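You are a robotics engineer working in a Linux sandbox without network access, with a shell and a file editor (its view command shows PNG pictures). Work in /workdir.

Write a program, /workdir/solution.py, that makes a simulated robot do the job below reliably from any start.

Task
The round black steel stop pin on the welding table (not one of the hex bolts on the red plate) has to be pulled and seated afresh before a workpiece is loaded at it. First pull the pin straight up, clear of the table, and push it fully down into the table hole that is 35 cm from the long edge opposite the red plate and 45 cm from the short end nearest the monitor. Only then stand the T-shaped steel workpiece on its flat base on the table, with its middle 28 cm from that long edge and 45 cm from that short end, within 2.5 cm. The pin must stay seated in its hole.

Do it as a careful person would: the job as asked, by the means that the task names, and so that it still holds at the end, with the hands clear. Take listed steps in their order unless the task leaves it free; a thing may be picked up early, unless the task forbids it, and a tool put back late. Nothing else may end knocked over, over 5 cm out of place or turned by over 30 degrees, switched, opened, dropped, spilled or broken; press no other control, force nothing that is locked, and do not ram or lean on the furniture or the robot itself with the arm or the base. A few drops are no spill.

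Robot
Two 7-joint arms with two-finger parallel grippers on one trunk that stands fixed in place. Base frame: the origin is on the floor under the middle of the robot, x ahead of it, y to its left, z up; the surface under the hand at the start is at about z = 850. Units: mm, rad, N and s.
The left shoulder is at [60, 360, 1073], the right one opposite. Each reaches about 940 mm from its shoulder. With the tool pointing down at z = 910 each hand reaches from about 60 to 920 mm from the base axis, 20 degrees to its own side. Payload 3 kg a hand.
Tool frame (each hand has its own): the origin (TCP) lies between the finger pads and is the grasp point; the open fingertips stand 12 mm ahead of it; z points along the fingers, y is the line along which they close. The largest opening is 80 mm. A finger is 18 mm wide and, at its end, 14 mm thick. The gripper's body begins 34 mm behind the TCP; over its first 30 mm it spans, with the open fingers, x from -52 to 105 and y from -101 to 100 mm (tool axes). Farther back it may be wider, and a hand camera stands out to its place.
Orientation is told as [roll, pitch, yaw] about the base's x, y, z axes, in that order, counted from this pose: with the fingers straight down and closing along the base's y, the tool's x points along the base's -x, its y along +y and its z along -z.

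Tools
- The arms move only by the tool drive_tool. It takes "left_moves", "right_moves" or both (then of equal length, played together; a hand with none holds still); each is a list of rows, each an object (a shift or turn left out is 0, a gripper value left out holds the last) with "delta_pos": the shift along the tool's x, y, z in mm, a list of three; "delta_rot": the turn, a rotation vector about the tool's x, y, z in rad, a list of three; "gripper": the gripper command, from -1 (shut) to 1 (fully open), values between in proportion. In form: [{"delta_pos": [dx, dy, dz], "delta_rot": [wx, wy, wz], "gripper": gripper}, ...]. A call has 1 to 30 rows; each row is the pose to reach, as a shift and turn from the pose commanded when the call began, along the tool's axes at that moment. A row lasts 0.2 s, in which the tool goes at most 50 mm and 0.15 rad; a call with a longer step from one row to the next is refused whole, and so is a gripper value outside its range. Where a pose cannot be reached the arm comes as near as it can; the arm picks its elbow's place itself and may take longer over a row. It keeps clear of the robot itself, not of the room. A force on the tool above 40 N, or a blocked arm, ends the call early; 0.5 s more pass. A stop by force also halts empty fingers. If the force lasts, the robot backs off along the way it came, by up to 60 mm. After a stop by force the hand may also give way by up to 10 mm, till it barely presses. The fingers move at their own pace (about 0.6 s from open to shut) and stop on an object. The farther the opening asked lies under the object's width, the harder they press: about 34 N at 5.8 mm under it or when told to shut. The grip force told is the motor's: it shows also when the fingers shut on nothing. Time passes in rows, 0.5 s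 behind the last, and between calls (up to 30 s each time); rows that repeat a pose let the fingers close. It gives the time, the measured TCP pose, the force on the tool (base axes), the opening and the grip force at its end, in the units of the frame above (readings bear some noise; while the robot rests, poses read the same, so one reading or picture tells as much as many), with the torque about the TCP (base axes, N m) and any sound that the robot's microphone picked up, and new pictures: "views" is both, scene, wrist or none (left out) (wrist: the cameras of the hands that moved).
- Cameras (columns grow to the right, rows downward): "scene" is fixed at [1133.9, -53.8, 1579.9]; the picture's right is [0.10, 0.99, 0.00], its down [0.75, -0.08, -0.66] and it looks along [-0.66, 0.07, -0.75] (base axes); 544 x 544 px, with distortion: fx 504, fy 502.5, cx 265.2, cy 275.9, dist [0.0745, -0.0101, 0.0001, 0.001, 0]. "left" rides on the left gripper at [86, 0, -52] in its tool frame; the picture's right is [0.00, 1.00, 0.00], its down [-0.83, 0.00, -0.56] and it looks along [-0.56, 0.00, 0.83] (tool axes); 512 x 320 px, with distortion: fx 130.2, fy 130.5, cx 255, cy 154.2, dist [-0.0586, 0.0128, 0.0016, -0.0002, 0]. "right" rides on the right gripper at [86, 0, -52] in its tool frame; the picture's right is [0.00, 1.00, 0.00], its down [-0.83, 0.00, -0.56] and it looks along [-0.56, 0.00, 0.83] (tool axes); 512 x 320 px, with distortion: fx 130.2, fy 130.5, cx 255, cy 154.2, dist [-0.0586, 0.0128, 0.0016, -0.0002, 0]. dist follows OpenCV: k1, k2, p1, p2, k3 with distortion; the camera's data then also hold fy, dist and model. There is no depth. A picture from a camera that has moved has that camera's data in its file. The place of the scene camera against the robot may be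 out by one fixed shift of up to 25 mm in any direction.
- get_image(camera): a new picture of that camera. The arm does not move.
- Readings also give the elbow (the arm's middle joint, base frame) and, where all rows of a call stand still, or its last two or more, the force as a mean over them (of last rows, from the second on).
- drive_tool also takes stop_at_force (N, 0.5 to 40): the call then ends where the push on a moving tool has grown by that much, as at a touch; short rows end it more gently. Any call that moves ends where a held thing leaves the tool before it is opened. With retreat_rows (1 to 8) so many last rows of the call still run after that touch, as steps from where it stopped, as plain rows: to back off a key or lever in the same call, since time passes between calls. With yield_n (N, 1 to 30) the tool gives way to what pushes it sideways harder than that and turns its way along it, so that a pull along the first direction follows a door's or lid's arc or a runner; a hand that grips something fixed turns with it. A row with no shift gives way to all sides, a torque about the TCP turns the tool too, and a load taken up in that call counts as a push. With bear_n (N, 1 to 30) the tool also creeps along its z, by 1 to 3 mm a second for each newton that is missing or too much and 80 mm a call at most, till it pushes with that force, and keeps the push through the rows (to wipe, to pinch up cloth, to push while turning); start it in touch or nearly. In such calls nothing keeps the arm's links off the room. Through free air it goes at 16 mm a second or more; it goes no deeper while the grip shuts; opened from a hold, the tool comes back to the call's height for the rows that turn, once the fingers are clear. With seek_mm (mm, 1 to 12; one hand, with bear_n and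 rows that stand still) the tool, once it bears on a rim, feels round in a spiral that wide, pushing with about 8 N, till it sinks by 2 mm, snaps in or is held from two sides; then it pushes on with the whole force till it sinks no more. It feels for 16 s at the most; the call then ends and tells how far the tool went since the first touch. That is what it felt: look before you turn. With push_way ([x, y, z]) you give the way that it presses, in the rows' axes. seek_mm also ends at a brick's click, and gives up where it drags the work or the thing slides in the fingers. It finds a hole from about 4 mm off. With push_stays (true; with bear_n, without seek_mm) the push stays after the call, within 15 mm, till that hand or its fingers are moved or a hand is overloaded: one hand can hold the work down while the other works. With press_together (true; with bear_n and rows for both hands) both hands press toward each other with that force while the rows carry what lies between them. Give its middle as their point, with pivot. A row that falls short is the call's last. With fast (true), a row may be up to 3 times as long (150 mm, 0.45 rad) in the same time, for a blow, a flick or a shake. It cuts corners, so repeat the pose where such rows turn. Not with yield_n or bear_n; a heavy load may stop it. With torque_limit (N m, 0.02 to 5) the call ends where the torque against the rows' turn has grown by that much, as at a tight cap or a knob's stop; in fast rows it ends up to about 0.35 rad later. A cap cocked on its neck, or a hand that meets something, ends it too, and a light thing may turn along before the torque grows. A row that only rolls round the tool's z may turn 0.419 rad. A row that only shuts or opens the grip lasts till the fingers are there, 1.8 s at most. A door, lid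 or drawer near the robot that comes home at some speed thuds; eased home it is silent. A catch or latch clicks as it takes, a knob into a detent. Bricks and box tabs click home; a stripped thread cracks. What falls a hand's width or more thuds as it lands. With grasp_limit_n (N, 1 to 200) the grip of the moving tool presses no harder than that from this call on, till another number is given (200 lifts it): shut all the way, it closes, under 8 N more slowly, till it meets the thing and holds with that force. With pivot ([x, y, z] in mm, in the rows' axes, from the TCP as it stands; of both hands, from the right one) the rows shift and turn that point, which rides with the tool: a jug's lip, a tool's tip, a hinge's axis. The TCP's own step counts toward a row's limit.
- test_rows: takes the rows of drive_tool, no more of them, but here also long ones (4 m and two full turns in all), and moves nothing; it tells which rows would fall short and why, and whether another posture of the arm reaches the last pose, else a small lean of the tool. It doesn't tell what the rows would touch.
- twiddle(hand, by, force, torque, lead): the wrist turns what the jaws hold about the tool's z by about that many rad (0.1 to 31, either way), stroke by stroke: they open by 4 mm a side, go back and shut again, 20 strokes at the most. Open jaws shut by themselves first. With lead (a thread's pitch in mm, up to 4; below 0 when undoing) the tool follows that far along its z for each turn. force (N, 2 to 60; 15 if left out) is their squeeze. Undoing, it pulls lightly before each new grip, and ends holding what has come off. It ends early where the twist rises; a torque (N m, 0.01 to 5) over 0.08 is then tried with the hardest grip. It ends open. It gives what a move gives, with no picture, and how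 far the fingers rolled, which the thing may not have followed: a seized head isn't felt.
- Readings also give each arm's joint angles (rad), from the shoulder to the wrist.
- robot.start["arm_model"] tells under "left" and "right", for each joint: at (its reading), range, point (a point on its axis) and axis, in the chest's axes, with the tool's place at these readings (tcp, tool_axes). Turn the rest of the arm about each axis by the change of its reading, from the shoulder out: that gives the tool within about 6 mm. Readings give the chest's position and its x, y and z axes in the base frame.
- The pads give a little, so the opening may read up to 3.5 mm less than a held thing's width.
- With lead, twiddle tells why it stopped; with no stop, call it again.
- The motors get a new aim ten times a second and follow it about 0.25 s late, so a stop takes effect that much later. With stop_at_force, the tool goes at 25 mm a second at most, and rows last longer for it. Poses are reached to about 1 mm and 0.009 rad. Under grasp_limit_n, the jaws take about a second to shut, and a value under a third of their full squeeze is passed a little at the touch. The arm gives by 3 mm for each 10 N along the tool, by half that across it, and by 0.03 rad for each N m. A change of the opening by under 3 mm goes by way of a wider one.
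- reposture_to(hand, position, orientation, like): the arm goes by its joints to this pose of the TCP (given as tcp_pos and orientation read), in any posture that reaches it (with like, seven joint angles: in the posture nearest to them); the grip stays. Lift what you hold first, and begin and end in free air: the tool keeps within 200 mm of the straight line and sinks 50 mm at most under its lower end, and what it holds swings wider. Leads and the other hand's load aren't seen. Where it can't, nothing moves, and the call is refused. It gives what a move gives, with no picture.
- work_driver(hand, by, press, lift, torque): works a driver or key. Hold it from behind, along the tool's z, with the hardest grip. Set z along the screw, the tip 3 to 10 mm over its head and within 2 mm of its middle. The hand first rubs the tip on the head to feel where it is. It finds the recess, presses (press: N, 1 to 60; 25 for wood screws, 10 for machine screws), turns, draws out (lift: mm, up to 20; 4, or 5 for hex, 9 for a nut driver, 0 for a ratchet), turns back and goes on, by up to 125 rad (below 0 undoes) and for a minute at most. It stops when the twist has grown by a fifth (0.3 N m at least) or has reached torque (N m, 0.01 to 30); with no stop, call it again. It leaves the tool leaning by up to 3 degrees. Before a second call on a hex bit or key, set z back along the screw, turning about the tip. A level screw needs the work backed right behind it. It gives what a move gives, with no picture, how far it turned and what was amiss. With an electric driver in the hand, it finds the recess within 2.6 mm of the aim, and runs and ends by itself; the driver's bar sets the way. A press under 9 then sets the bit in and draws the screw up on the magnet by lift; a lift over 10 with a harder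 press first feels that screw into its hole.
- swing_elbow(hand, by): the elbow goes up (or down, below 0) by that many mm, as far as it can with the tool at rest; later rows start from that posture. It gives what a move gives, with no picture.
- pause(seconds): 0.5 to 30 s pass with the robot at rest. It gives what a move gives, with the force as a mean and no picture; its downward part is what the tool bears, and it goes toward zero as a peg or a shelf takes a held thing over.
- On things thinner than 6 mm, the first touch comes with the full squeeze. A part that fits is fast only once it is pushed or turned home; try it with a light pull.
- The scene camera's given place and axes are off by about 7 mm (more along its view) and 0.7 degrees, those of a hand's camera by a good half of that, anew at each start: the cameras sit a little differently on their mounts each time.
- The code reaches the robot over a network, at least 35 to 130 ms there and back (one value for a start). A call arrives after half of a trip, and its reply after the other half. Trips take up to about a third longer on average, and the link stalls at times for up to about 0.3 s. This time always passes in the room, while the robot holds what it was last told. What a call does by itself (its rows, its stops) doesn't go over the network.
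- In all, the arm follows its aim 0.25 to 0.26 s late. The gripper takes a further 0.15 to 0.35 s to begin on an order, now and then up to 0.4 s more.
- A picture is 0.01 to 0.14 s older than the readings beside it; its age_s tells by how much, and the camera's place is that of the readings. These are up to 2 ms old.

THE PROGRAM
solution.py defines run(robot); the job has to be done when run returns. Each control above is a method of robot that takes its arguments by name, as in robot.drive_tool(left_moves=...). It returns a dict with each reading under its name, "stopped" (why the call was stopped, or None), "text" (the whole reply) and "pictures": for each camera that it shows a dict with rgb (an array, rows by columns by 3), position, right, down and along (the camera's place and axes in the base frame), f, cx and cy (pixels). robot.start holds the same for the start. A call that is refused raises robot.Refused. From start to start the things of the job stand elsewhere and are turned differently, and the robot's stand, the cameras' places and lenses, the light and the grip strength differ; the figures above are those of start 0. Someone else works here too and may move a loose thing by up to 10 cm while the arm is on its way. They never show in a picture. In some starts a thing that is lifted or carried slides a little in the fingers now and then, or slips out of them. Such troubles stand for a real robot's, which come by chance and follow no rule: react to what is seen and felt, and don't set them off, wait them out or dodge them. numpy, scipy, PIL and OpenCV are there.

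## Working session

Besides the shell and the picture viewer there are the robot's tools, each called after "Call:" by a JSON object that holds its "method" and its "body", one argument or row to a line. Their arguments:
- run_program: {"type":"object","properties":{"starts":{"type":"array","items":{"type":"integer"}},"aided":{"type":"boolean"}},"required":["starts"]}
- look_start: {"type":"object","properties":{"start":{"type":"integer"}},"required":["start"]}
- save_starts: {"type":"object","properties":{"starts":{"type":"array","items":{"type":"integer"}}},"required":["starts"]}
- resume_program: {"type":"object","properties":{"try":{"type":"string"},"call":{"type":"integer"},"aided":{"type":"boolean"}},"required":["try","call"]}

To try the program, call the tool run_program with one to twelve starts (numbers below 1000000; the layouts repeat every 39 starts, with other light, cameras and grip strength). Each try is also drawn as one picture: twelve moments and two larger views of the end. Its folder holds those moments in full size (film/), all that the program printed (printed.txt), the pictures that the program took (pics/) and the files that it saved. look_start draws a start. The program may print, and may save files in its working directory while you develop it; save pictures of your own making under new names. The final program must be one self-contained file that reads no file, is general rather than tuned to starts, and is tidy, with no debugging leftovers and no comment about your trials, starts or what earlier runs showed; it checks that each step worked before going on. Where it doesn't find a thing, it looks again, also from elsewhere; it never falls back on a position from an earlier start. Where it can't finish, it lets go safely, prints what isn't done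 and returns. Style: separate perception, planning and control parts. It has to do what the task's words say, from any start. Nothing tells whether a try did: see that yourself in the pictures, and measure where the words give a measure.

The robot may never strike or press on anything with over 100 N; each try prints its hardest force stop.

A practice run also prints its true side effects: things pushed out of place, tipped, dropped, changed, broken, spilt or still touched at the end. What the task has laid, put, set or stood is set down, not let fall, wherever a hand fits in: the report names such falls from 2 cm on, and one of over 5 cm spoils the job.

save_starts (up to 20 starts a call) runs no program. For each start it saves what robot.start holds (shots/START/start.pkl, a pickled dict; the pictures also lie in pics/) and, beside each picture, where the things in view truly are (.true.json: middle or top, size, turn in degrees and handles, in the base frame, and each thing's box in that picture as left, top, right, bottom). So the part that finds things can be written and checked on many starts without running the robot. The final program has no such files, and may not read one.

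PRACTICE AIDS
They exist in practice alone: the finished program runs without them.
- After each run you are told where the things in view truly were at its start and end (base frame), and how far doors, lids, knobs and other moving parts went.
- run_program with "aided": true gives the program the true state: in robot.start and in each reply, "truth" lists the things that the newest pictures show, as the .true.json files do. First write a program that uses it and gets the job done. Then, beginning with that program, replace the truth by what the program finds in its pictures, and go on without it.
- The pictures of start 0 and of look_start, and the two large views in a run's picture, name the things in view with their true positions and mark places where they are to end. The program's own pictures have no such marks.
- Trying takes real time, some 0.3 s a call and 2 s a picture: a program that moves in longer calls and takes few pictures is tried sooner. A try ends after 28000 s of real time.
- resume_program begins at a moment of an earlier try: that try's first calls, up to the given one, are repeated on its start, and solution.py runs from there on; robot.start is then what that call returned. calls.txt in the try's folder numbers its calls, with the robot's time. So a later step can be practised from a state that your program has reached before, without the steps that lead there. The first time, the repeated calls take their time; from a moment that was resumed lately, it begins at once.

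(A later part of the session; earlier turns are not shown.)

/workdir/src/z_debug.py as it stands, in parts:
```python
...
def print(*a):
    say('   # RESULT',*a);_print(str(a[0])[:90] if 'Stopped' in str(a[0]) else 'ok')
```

```bash
python -c "
import random
r=random.SystemRandom();a=[r.randrange(1000,1000000) for _ in range(24)];print(a[:12]);print(a[12:]);print([x%39 for x in a])"
```

```text
[389062, 853631, 940519, 823587, 66317, 540327, 339460, 28531, 893776, 49372, 402810, 17714]
[865654, 733522, 959736, 173287, 778617, 61182, 894317, 616013, 442381, 235127, 100293, 372386]
[37, 38, 34, 24, 17, 21, 4, 22, 13, 37, 18, 8, 10, 10, 24, 10, 21, 30, 8, 8, 4, 35, 24, 14]
```

Call:
{"method": "run_program", "body": {
  "starts": [389062,853631,940519,823587,66317,540327,339460,28531,893776,49372,402810,17714]
}}

```text
start 389062: the program ran to its end; ended at 229 s after 77 calls; force stops 0; side effects: none; picture: runs/034_start389062/film.png
truly, at the start (base frame, mm): steel stop pin middle [750.0, 300.0, 855.0], turned 180.0 degrees; fifth row seventh column table hole top [750.0, 100.0, 824.0], turned 180.0 degrees; tacked steel tee middle [807.0, -223.0, 875.0], turned 180.0 degrees; welding table middle [900.0, -200.0, 425.0], turned 180.0 degrees
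truly, at the end (base frame, mm): steel stop pin middle [750.0, 100.0, 855.0], turned -178.0 degrees; fifth row seventh column table hole top [750.0, 100.0, 824.0], turned 180.0 degrees; tacked steel tee middle [681.0, 100.0, 875.0], turned -180.0 degrees; welding table middle [900.0, -200.0, 425.0], turned 180.0 degrees
The pin slipped or met something on its way.
The workpiece slipped or met something on its way.
The pin is seated in its hole and the workpiece stands at it.

start 853631: the program ran to its end; ended at 184 s after 59 calls; force stops 0; side effects: none; picture: runs/034_start853631/film.png
truly, at the start (base frame, mm): steel stop pin middle [750.0, 200.0, 855.0], turned -180.0 degrees; fifth row seventh column table hole top [750.0, 0.0, 824.0], turned -180.0 degrees; tacked steel tee middle [792.0, -115.0, 875.0], turned -180.0 degrees; welding table middle [900.0, -300.0, 425.0], turned -180.0 degrees
truly, at the end (base frame, mm): steel stop pin middle [750.0, 0.0, 855.0], turned -180.0 degrees; fifth row seventh column table hole top [750.0, 0.0, 824.0], turned -180.0 degrees; tacked steel tee middle [681.0, -1.0, 875.0], turned -180.0 degrees; welding table middle [900.0, -300.0, 425.0], turned -180.0 degrees; sooty gas nozzle middle [1054.0, -352.0, 883.0], turned -93.0 degrees
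The pin is seated in its hole and the workpiece stands at it.

start 940519: the program ran to its end; ended at 194 s after 60 calls; force stops 0; side effects: none; picture: runs/034_start940519/film.png
truly, at the start (base frame, mm): steel stop pin middle [750.0, 300.0, 855.0], turned 180.0 degrees; fifth row seventh column table hole top [750.0, 100.0, 824.0], turned 180.0 degrees; tacked steel tee middle [772.0, -206.0, 875.0], turned 180.0 degrees; welding table middle [900.0, -200.0, 425.0], turned 180.0 degrees
truly, at the end (base frame, mm): steel stop pin middle [750.0, 100.0, 855.0], turned -180.0 degrees; fifth row seventh column table hole top [750.0, 100.0, 824.0], turned 180.0 degrees; tacked steel tee middle [681.0, 101.0, 875.0], turned 180.0 degrees; welding table middle [900.0, -200.0, 425.0], turned 180.0 degrees
The pin is seated in its hole and the workpiece stands at it.

start 823587: the program ran to its end; ended at 277 s after 99 calls; force stops 0; side effects: none; picture: runs/034_start823587/film.png
truly, at the start (base frame, mm): steel stop pin middle [750.0, 250.0, 855.0], turned 180.0 degrees; fifth row seventh column table hole top [750.0, 50.0, 824.0], turned 180.0 degrees; tacked steel tee middle [805.0, -95.0, 875.0], turned 180.0 degrees; welding table middle [900.0, -250.0, 425.0], turned 180.0 degrees
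truly, at the end (base frame, mm): steel stop pin middle [750.0, 50.0, 855.0], turned -180.0 degrees; fifth row seventh column table hole top [750.0, 50.0, 824.0], turned 180.0 degrees; tacked steel tee middle [681.0, 48.0, 875.0], turned 180.0 degrees; welding table middle [900.0, -250.0, 425.0], turned 180.0 degrees
The workpiece slipped or met something on its way.
The workpiece slipped or met something on its way.
The pin is seated in its hole and the workpiece stands at it.

start 66317: the program ran to its end; ended at 217 s after 77 calls; force stops 0; side effects: none; picture: runs/034_start66317/film.png
truly, at the start (base frame, mm): steel stop pin middle [750.0, 300.0, 855.0], turned 180.0 degrees; fifth row seventh column table hole top [750.0, 100.0, 824.0], turned 180.0 degrees; tacked steel tee middle [729.0, -195.0, 875.0], turned 180.0 degrees; welding table middle [900.0, -200.0, 425.0], turned 180.0 degrees
truly, at the end (base frame, mm): steel stop pin middle [750.0, 100.0, 855.0], turned -179.0 degrees; fifth row seventh column table hole top [750.0, 100.0, 824.0], turned 180.0 degrees; tacked steel tee middle [679.0, 99.0, 875.0], turned 180.0 degrees; welding table middle [900.0, -200.0, 425.0], turned 180.0 degrees; pliers handle middle [525.0, -602.0, 856.0], turned to -0.0 degrees (shut 24.0, open 0.0); welding pliers middle [541.0, -629.0, 857.0], turned -173.0 degrees
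truly, parts that move: pliers handle turns from 24 (shut) to 0 (open) degrees: -0 at the start, -0 to -0 on the way, -0 at the end
The workpiece slipped or met something on its way.
The pin is seated in its hole and the workpiece stands at it.

start 540327: the program ran to its end; ended at 220 s after 73 calls; force stops 0; side effects: none; picture: runs/034_start540327/film.png
truly, at the start (base frame, mm): steel stop pin middle [750.0, 300.0, 855.0], turned 169.0 degrees; fifth row seventh column table hole top [750.0, 0.0, 824.0], turned 180.0 degrees; tacked steel tee middle [808.0, -175.0, 875.0], turned 180.0 degrees; welding table middle [900.0, -300.0, 425.0], turned 180.0 degrees
truly, at the end (base frame, mm): steel stop pin middle [750.0, 0.0, 855.0], turned 169.0 degrees; fifth row seventh column table hole top [750.0, 0.0, 824.0], turned 180.0 degrees; tacked steel tee middle [681.0, 0.0, 875.0], turned 180.0 degrees; welding table middle [900.0, -300.0, 425.0], turned 180.0 degrees
The workpiece slipped or met something on its way.
The pin is seated in its hole and the workpiece stands at it.

start 339460: the program ran to its end; ended at 203 s after 65 calls; force stops 0; side effects: none; picture: runs/034_start339460/film.png
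truly, at the start (base frame, mm): steel stop pin middle [750.0, 250.0, 855.0], turned 180.0 degrees; fifth row seventh column table hole top [750.0, 50.0, 824.0], turned 180.0 degrees; tacked steel tee middle [707.0, -188.0, 875.0], turned 180.0 degrees; welding table middle [900.0, -250.0, 425.0], turned 180.0 degrees
truly, at the end (base frame, mm): steel stop pin middle [750.0, 50.0, 855.0], turned -180.0 degrees; fifth row seventh column table hole top [750.0, 50.0, 824.0], turned 180.0 degrees; tacked steel tee middle [683.0, 48.0, 875.0], turned 180.0 degrees; welding table middle [900.0, -250.0, 425.0], turned 180.0 degrees
truly, parts that move: pliers handle turns from 24 (shut) to 0 (open) degrees: -0 at the start, -0 to -0 on the way, -0 at the end
The pin is seated in its hole and the workpiece stands at it.

start 28531: the program ran to its end; ended at 185 s after 63 calls; force stops 0; side effects: none; picture: runs/034_start28531/film.png
truly, at the start (base frame, mm): steel stop pin middle [750.0, 300.0, 855.0], turned 180.0 degrees; fifth row seventh column table hole top [750.0, 100.0, 824.0], turned 180.0 degrees; tacked steel tee middle [794.0, -13.0, 875.0], turned 180.0 degrees; welding table middle [900.0, -200.0, 425.0], turned 180.0 degrees
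truly, at the end (base frame, mm): steel stop pin middle [750.0, 100.0, 855.0], turned 179.0 degrees; fifth row seventh column table hole top [750.0, 100.0, 824.0], turned 180.0 degrees; tacked steel tee middle [680.0, 99.0, 875.0], turned 180.0 degrees; welding table middle [900.0, -200.0, 425.0], turned 180.0 degrees
The pin is seated in its hole and the workpiece stands at it.

start 893776: the program ran to its end; ended at 195 s after 65 calls; force stops 0; side effects: none; picture: runs/034_start893776/film.png
truly, at the start (base frame, mm): steel stop pin middle [750.0, 250.0, 855.0], turned 180.0 degrees; fifth row seventh column table hole top [750.0, 50.0, 824.0], turned 180.0 degrees; tacked steel tee middle [936.0, -131.0, 875.0], turned 180.0 degrees; welding table middle [900.0, -250.0, 425.0], turned 180.0 degrees
truly, at the end (base frame, mm): steel stop pin middle [750.0, 50.0, 855.0], turned -179.0 degrees; fifth row seventh column table hole top [750.0, 50.0, 824.0], turned 180.0 degrees; tacked steel tee middle [680.0, 49.0, 875.0], turned -180.0 degrees; welding table middle [900.0, -250.0, 425.0], turned 180.0 degrees; sooty gas nozzle middle [1054.0, -302.0, 883.0], turned -93.0 degrees
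The pin is seated in its hole and the workpiece stands at it.

start 49372: the program ran to its end; ended at 227 s after 74 calls; force stops 0; side effects: none; picture: runs/034_start49372/film.png
truly, at the start (base frame, mm): steel stop pin middle [750.0, 300.0, 855.0], turned 180.0 degrees; fifth row seventh column table hole top [750.0, 100.0, 824.0], turned 180.0 degrees; tacked steel tee middle [807.0, -223.0, 875.0], turned 180.0 degrees; welding table middle [900.0, -200.0, 425.0], turned 180.0 degrees
truly, at the end (base frame, mm): steel stop pin middle [750.0, 100.0, 855.0], turned -179.0 degrees; fifth row seventh column table hole top [750.0, 100.0, 824.0], turned 180.0 degrees; tacked steel tee middle [680.0, 100.0, 875.0], turned -180.0 degrees; welding table middle [900.0, -200.0, 425.0], turned 180.0 degrees
The workpiece slipped or met something on its way.
The pin is seated in its hole and the workpiece stands at it.

start 402810: the program ran to its end; ended at 247 s after 83 calls; force stops 0; side effects: none; picture: runs/034_start402810/film.png
truly, at the start (base frame, mm): steel stop pin middle [800.0, 200.0, 855.0], turned 180.0 degrees; fifth row seventh column table hole top [800.0, 0.0, 824.0], turned 180.0 degrees; tacked steel tee middle [713.0, -273.0, 875.0], turned 180.0 degrees; welding table middle [950.0, -300.0, 425.0], turned 180.0 degrees
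truly, at the end (base frame, mm): steel stop pin middle [800.0, 0.0, 855.0], turned -180.0 degrees; fifth row seventh column table hole top [800.0, 0.0, 824.0], turned 180.0 degrees; tacked steel tee middle [730.0, -1.0, 875.0], turned -180.0 degrees; welding table middle [950.0, -300.0, 425.0], turned 180.0 degrees
The pin slipped or met something on its way.
The pin is seated in its hole and the workpiece stands at it.

start 17714: the program ran to its end; ended at 190 s after 61 calls; force stops 0; side effects: none; picture: runs/034_start17714/film.png
truly, at the start (base frame, mm): steel stop pin middle [750.0, 250.0, 855.0], turned 180.0 degrees; fifth row seventh column table hole top [750.0, 50.0, 824.0], turned 180.0 degrees; tacked steel tee middle [880.0, -108.0, 875.0], turned 180.0 degrees; welding table middle [900.0, -250.0, 425.0], turned 180.0 degrees
truly, at the end (base frame, mm): steel stop pin middle [750.0, 50.0, 855.0], turned -179.0 degrees; fifth row seventh column table hole top [750.0, 50.0, 824.0], turned 180.0 degrees; tacked steel tee middle [681.0, 50.0, 875.0], turned -180.0 degrees; welding table middle [900.0, -250.0, 425.0], turned 180.0 degrees; sooty gas nozzle middle [1054.0, -302.0, 883.0], turned -93.0 degrees
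truly, parts that move: pliers handle turns from 24 (shut) to 0 (open) degrees: -0 at the start, -0 to -0 on the way, -0 at the end
The pin is seated in its hole and the workpiece stands at it.
```

Call:
{"method": "run_program", "body": {
  "starts": [865654,733522,959736,173287,778617,61182,894317,616013,442381,235127,100293,372386]
}}

```text
start 865654: the program ran to its end; ended at 183 s after 59 calls; force stops 0; side effects: none; picture: runs/035_start865654/film.png
truly, at the start (base frame, mm): steel stop pin middle [750.0, 250.0, 855.0], turned 180.0 degrees; fifth row seventh column table hole top [750.0, 50.0, 824.0], turned 180.0 degrees; tacked steel tee middle [877.0, -49.0, 875.0], turned 180.0 degrees; welding table middle [900.0, -250.0, 425.0], turned 180.0 degrees
truly, at the end (base frame, mm): steel stop pin middle [750.0, 50.0, 855.0], turned -180.0 degrees; fifth row seventh column table hole top [750.0, 50.0, 824.0], turned 180.0 degrees; tacked steel tee middle [681.0, 49.0, 875.0], turned -180.0 degrees; welding table middle [900.0, -250.0, 425.0], turned 180.0 degrees; sooty gas nozzle middle [1054.0, -302.0, 883.0], turned -93.0 degrees
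The pin is seated in its hole and the workpiece stands at it.

start 733522: the program ran to its end; ended at 181 s after 62 calls; force stops 0; side effects: none; picture: runs/035_start733522/film.png
truly, at the start (base frame, mm): steel stop pin middle [750.0, 250.0, 855.0], turned -180.0 degrees; fifth row seventh column table hole top [750.0, 50.0, 824.0], turned -180.0 degrees; tacked steel tee middle [877.0, -49.0, 875.0], turned 180.0 degrees; welding table middle [900.0, -250.0, 425.0], turned -180.0 degrees
truly, at the end (base frame, mm): steel stop pin middle [750.0, 50.0, 855.0], turned -179.0 degrees; fifth row seventh column table hole top [750.0, 50.0, 824.0], turned -180.0 degrees; tacked steel tee middle [681.0, 51.0, 875.0], turned 180.0 degrees; welding table middle [900.0, -250.0, 425.0], turned -180.0 degrees; sooty gas nozzle middle [1054.0, -302.0, 883.0], turned -93.0 degrees
The pin is seated in its hole and the workpiece stands at it.

start 959736: the program ran to its end; ended at 357 s after 134 calls; force stops 0; side effects: none; picture: runs/035_start959736/film.png
truly, at the start (base frame, mm): steel stop pin middle [750.0, 250.0, 855.0], turned 180.0 degrees; fifth row seventh column table hole top [750.0, 50.0, 824.0], turned 180.0 degrees; tacked steel tee middle [805.0, -95.0, 875.0], turned 180.0 degrees; welding table middle [900.0, -250.0, 425.0], turned 180.0 degrees
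truly, at the end (base frame, mm): steel stop pin middle [750.0, 50.0, 855.0], turned -178.0 degrees; fifth row seventh column table hole top [750.0, 50.0, 824.0], turned 180.0 degrees; tacked steel tee middle [680.0, 48.0, 875.0], turned 180.0 degrees; welding table middle [900.0, -250.0, 425.0], turned 180.0 degrees
The pin slipped or met something on its way.
The pin is not seated yet; looking again.
The pin is seated in its hole and the workpiece stands at it.

start 173287: the program ran to its end; ended at 211 s after 71 calls; force stops 0; side effects: none; picture: runs/035_start173287/film.png
truly, at the start (base frame, mm): steel stop pin middle [750.0, 250.0, 855.0], turned 180.0 degrees; fifth row seventh column table hole top [750.0, 50.0, 824.0], turned 180.0 degrees; tacked steel tee middle [877.0, -49.0, 875.0], turned 180.0 degrees; welding table middle [900.0, -250.0, 425.0], turned 180.0 degrees
truly, at the end (base frame, mm): steel stop pin middle [750.0, 50.0, 855.0], turned -180.0 degrees; fifth row seventh column table hole top [750.0, 50.0, 824.0], turned 180.0 degrees; tacked steel tee middle [681.0, 51.0, 875.0], turned 180.0 degrees; welding table middle [900.0, -250.0, 425.0], turned 180.0 degrees; sooty gas nozzle middle [1054.0, -302.0, 883.0], turned -93.0 degrees
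The workpiece slipped or met something on its way.
The pin is seated in its hole and the workpiece stands at it.

start 778617: the program ran to its end; ended at 185 s after 63 calls; force stops 0; side effects: none; picture: runs/035_start778617/film.png
truly, at the start (base frame, mm): steel stop pin middle [750.0, 300.0, 855.0], turned 169.0 degrees; fifth row seventh column table hole top [750.0, 0.0, 824.0], turned 180.0 degrees; tacked steel tee middle [808.0, -175.0, 875.0], turned 180.0 degrees; welding table middle [900.0, -300.0, 425.0], turned 180.0 degrees
truly, at the end (base frame, mm): steel stop pin middle [750.0, 0.0, 855.0], turned 169.0 degrees; fifth row seventh column table hole top [750.0, 0.0, 824.0], turned 180.0 degrees; tacked steel tee middle [678.0, -1.0, 875.0], turned -180.0 degrees; welding table middle [900.0, -300.0, 425.0], turned 180.0 degrees; sooty gas nozzle middle [1054.0, -352.0, 883.0], turned -93.0 degrees
The pin is seated in its hole and the workpiece stands at it.

start 61182: the program ran to its end; ended at 224 s after 77 calls; force stops 0; side effects: none; picture: runs/035_start61182/film.png
truly, at the start (base frame, mm): steel stop pin middle [750.0, 150.0, 855.0], turned -180.0 degrees; fifth row seventh column table hole top [750.0, -50.0, 824.0], turned -180.0 degrees; tacked steel tee middle [869.0, -239.0, 875.0], turned -180.0 degrees; welding table middle [900.0, -350.0, 425.0], turned -180.0 degrees
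truly, at the end (base frame, mm): steel stop pin middle [750.0, -50.0, 855.0], turned -180.0 degrees; fifth row seventh column table hole top [750.0, -50.0, 824.0], turned -180.0 degrees; tacked steel tee middle [678.0, -49.0, 875.0], turned -180.0 degrees; welding table middle [900.0, -350.0, 425.0], turned -180.0 degrees; sooty gas nozzle middle [1054.0, -402.0, 883.0], turned -93.0 degrees
The workpiece slipped or met something on its way.
The pin is seated in its hole and the workpiece stands at it.

start 894317: the program ran to its end; ended at 182 s after 60 calls; force stops 0; side effects: none; picture: runs/035_start894317/film.png
truly, at the start (base frame, mm): steel stop pin middle [750.0, 250.0, 855.0], turned 180.0 degrees; fifth row seventh column table hole top [750.0, 50.0, 824.0], turned 180.0 degrees; tacked steel tee middle [880.0, -108.0, 875.0], turned 180.0 degrees; welding table middle [900.0, -250.0, 425.0], turned 180.0 degrees
truly, at the end (base frame, mm): steel stop pin middle [750.0, 50.0, 855.0], turned -179.0 degrees; fifth row seventh column table hole top [750.0, 50.0, 824.0], turned 180.0 degrees; tacked steel tee middle [679.0, 50.0, 875.0], turned -180.0 degrees; welding table middle [900.0, -250.0, 425.0], turned 180.0 degrees; sooty gas nozzle middle [1054.0, -302.0, 883.0], turned -93.0 degrees
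truly, parts that move: pliers handle turns from 24 (shut) to 0 (open) degrees: -0 at the start, -0 to -0 on the way, -0 at the end
The pin is seated in its hole and the workpiece stands at it.

start 616013: the program ran to its end; ended at 191 s after 62 calls; force stops 0; side effects: none; picture: runs/035_start616013/film.png
truly, at the start (base frame, mm): steel stop pin middle [750.0, 250.0, 855.0], turned 180.0 degrees; fifth row seventh column table hole top [750.0, 50.0, 824.0], turned 180.0 degrees; tacked steel tee middle [880.0, -108.0, 875.0], turned 180.0 degrees; welding table middle [900.0, -250.0, 425.0], turned 180.0 degrees
truly, at the end (base frame, mm): steel stop pin middle [750.0, 50.0, 855.0], turned -180.0 degrees; fifth row seventh column table hole top [750.0, 50.0, 824.0], turned 180.0 degrees; tacked steel tee middle [681.0, 50.0, 875.0], turned 180.0 degrees; welding table middle [900.0, -250.0, 425.0], turned 180.0 degrees
truly, parts that move: pliers handle turns from 24 (shut) to 0 (open) degrees: -0 at the start, -0 to -0 on the way, -0 at the end
The pin is seated in its hole and the workpiece stands at it.

start 442381: the program ran to its end; ended at 228 s after 76 calls; force stops 0; side effects: none; picture: runs/035_start442381/film.png
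truly, at the start (base frame, mm): steel stop pin middle [750.0, 250.0, 855.0], turned 180.0 degrees; fifth row seventh column table hole top [750.0, 50.0, 824.0], turned 180.0 degrees; tacked steel tee middle [707.0, -188.0, 875.0], turned 180.0 degrees; welding table middle [900.0, -250.0, 425.0], turned 180.0 degrees
truly, at the end (base frame, mm): steel stop pin middle [750.0, 50.0, 855.0], turned -180.0 degrees; fifth row seventh column table hole top [750.0, 50.0, 824.0], turned 180.0 degrees; tacked steel tee middle [681.0, 49.0, 875.0], turned 180.0 degrees; welding table middle [900.0, -250.0, 425.0], turned 180.0 degrees
truly, parts that move: pliers handle turns from 24 (shut) to 0 (open) degrees: -0 at the start, -0 to -0 on the way, -0 at the end
The pin is seated in its hole and the workpiece stands at it.

start 235127: the program ran to its end; ended at 175 s after 60 calls; force stops 0; side effects: none; picture: runs/035_start235127/film.png
truly, at the start (base frame, mm): steel stop pin middle [750.0, 250.0, 855.0], turned 180.0 degrees; fifth row seventh column table hole top [750.0, 50.0, 824.0], turned 180.0 degrees; tacked steel tee middle [756.0, -159.0, 875.0], turned 180.0 degrees; welding table middle [900.0, -250.0, 425.0], turned 180.0 degrees
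truly, at the end (base frame, mm): steel stop pin middle [750.0, 50.0, 855.0], turned -179.0 degrees; fifth row seventh column table hole top [750.0, 50.0, 824.0], turned 180.0 degrees; tacked steel tee middle [680.0, 50.0, 875.0], turned -180.0 degrees; welding table middle [900.0, -250.0, 425.0], turned 180.0 degrees; sooty gas nozzle middle [1054.0, -302.0, 883.0], turned -93.0 degrees
truly, parts that move: pliers handle turns from 24 (shut) to 0 (open) degrees: -0 at the start, -0 to -0 on the way, -0 at the end
The pin is seated in its hole and the workpiece stands at it.

start 100293: the program ran to its end; ended at 181 s after 59 calls; force stops 0; side effects: none; picture: runs/035_start100293/film.png
truly, at the start (base frame, mm): steel stop pin middle [750.0, 250.0, 855.0], turned 180.0 degrees; fifth row seventh column table hole top [750.0, 50.0, 824.0], turned 180.0 degrees; tacked steel tee middle [805.0, -95.0, 875.0], turned 180.0 degrees; welding table middle [900.0, -250.0, 425.0], turned 180.0 degrees
truly, at the end (base frame, mm): steel stop pin middle [750.0, 50.0, 855.0], turned -180.0 degrees; fifth row seventh column table hole top [750.0, 50.0, 824.0], turned 180.0 degrees; tacked steel tee middle [681.0, 50.0, 875.0], turned -180.0 degrees; welding table middle [900.0, -250.0, 425.0], turned 180.0 degrees
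The pin is seated in its hole and the workpiece stands at it.

start 372386: the program ran to its end; ended at 170 s after 60 calls; force stops 0; side effects: none; picture: runs/035_start372386/film.png
truly, at the start (base frame, mm): steel stop pin middle [750.0, 300.0, 855.0], turned -180.0 degrees; fifth row seventh column table hole top [750.0, 100.0, 824.0], turned -180.0 degrees; tacked steel tee middle [863.0, 13.0, 875.0], turned -180.0 degrees; welding table middle [900.0, -200.0, 425.0], turned -180.0 degrees
truly, at the end (base frame, mm): steel stop pin middle [750.0, 100.0, 855.0], turned -179.0 degrees; fifth row seventh column table hole top [750.0, 100.0, 824.0], turned -180.0 degrees; tacked steel tee middle [682.0, 98.0, 875.0], turned -180.0 degrees; welding table middle [900.0, -200.0, 425.0], turned -180.0 degrees; pliers handle middle [526.0, -690.0, 856.0], turned to -0.0 degrees (shut 24.0, open 0.0)
truly, parts that move: pliers handle turns from 24 (shut) to 0 (open) degrees: -0 at the start, -0 to -0 on the way, -0 at the end
The pin is seated in its hole and the workpiece stands at it.
```

View /workdir/runs/035_start959736/film.png

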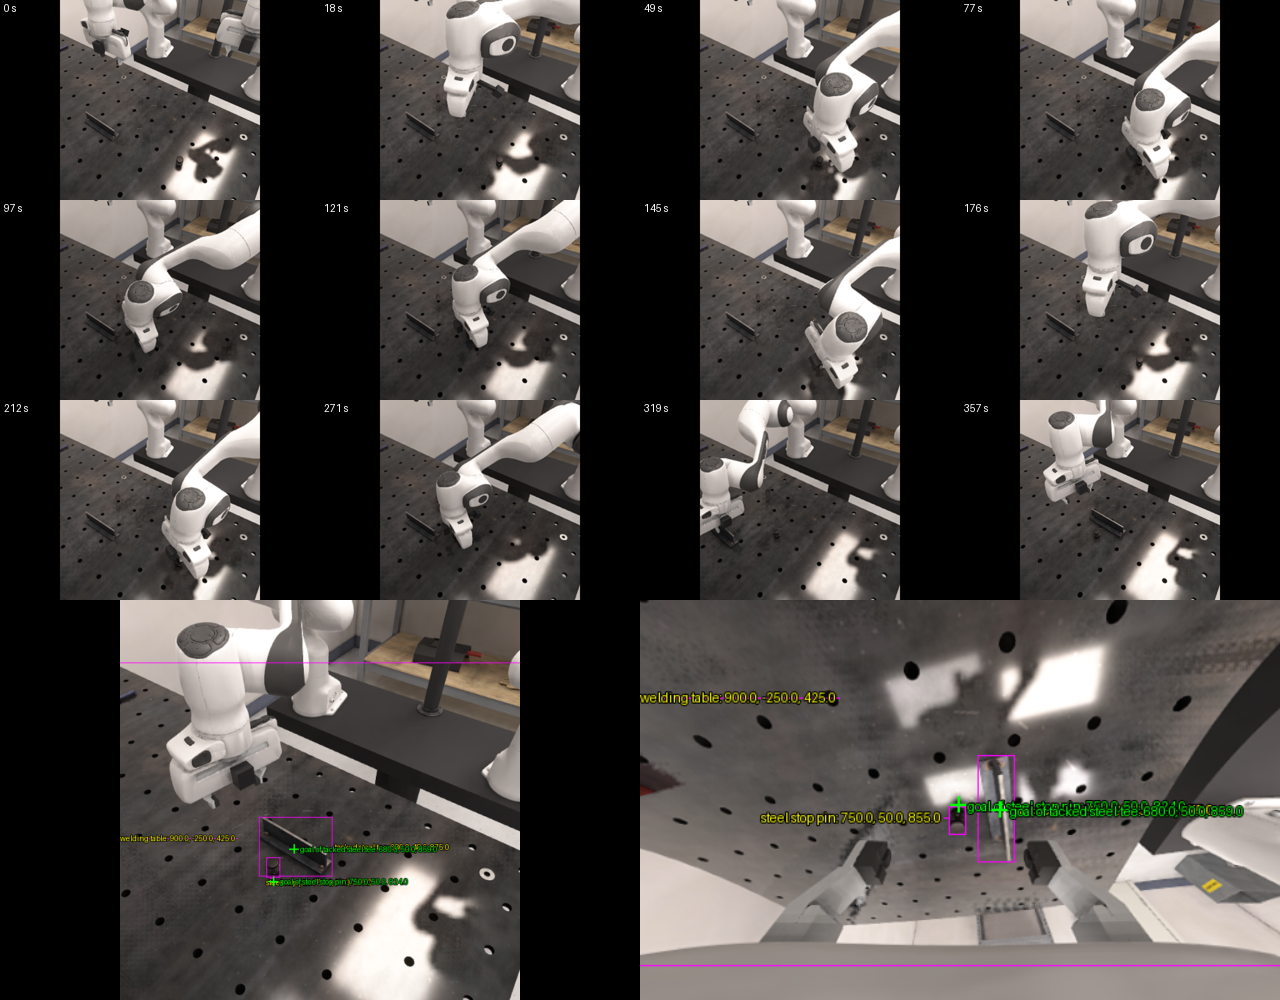

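```bash
cd /workdir && cmp solution.py runs/035_start959736/solution.py && cmp solution.py runs/033_start39035/solution.py && echo same && grep -n "import \|open(\|truth\|pickle" solution.py; echo pin: $(grep -l "The pin slipped" runs/03[345]_*/printed.txt | wc -l) tee: $(grep -l "workpiece slipped" runs/03[345]_*/printed.txt | wc -l) lost: $(grep -l "no longer" runs/03[345]_*/printed.txt | wc -l) any: $(grep -l "slipped" runs/03[345]_*/printed.txt | wc -l) stopped: $(grep -l "Stopped" runs/03[345]_*/printed.txt | wc -l) total: $(ls -d runs/03[345]_* | wc -l); tail -12 solution.py
```

```text
same
5:from collections import namedtuple
6:from itertools import product
8:import cv2
9:import numpy as np
10:from scipy import optimize
11:from scipy.spatial.transform import Rotation
pin: 3 tee: 8 lost: 0 any: 10 stopped: 1 total: 36
            arm.rise(TABLE_HEIGHT + WORK_HEIGHT)


def run(robot):
    job = Job(robot)
    try:
        job.run()
    except Exception as trouble:  # whatever ends the job, nothing may stay in the fingers
        job.let_go()
        print(f"Stopped: {trouble}. Not done: {'; '.join(job.left_to_do)}.")
    else:
        print("The pin is seated in its hole and the workpiece stands at it.")
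```

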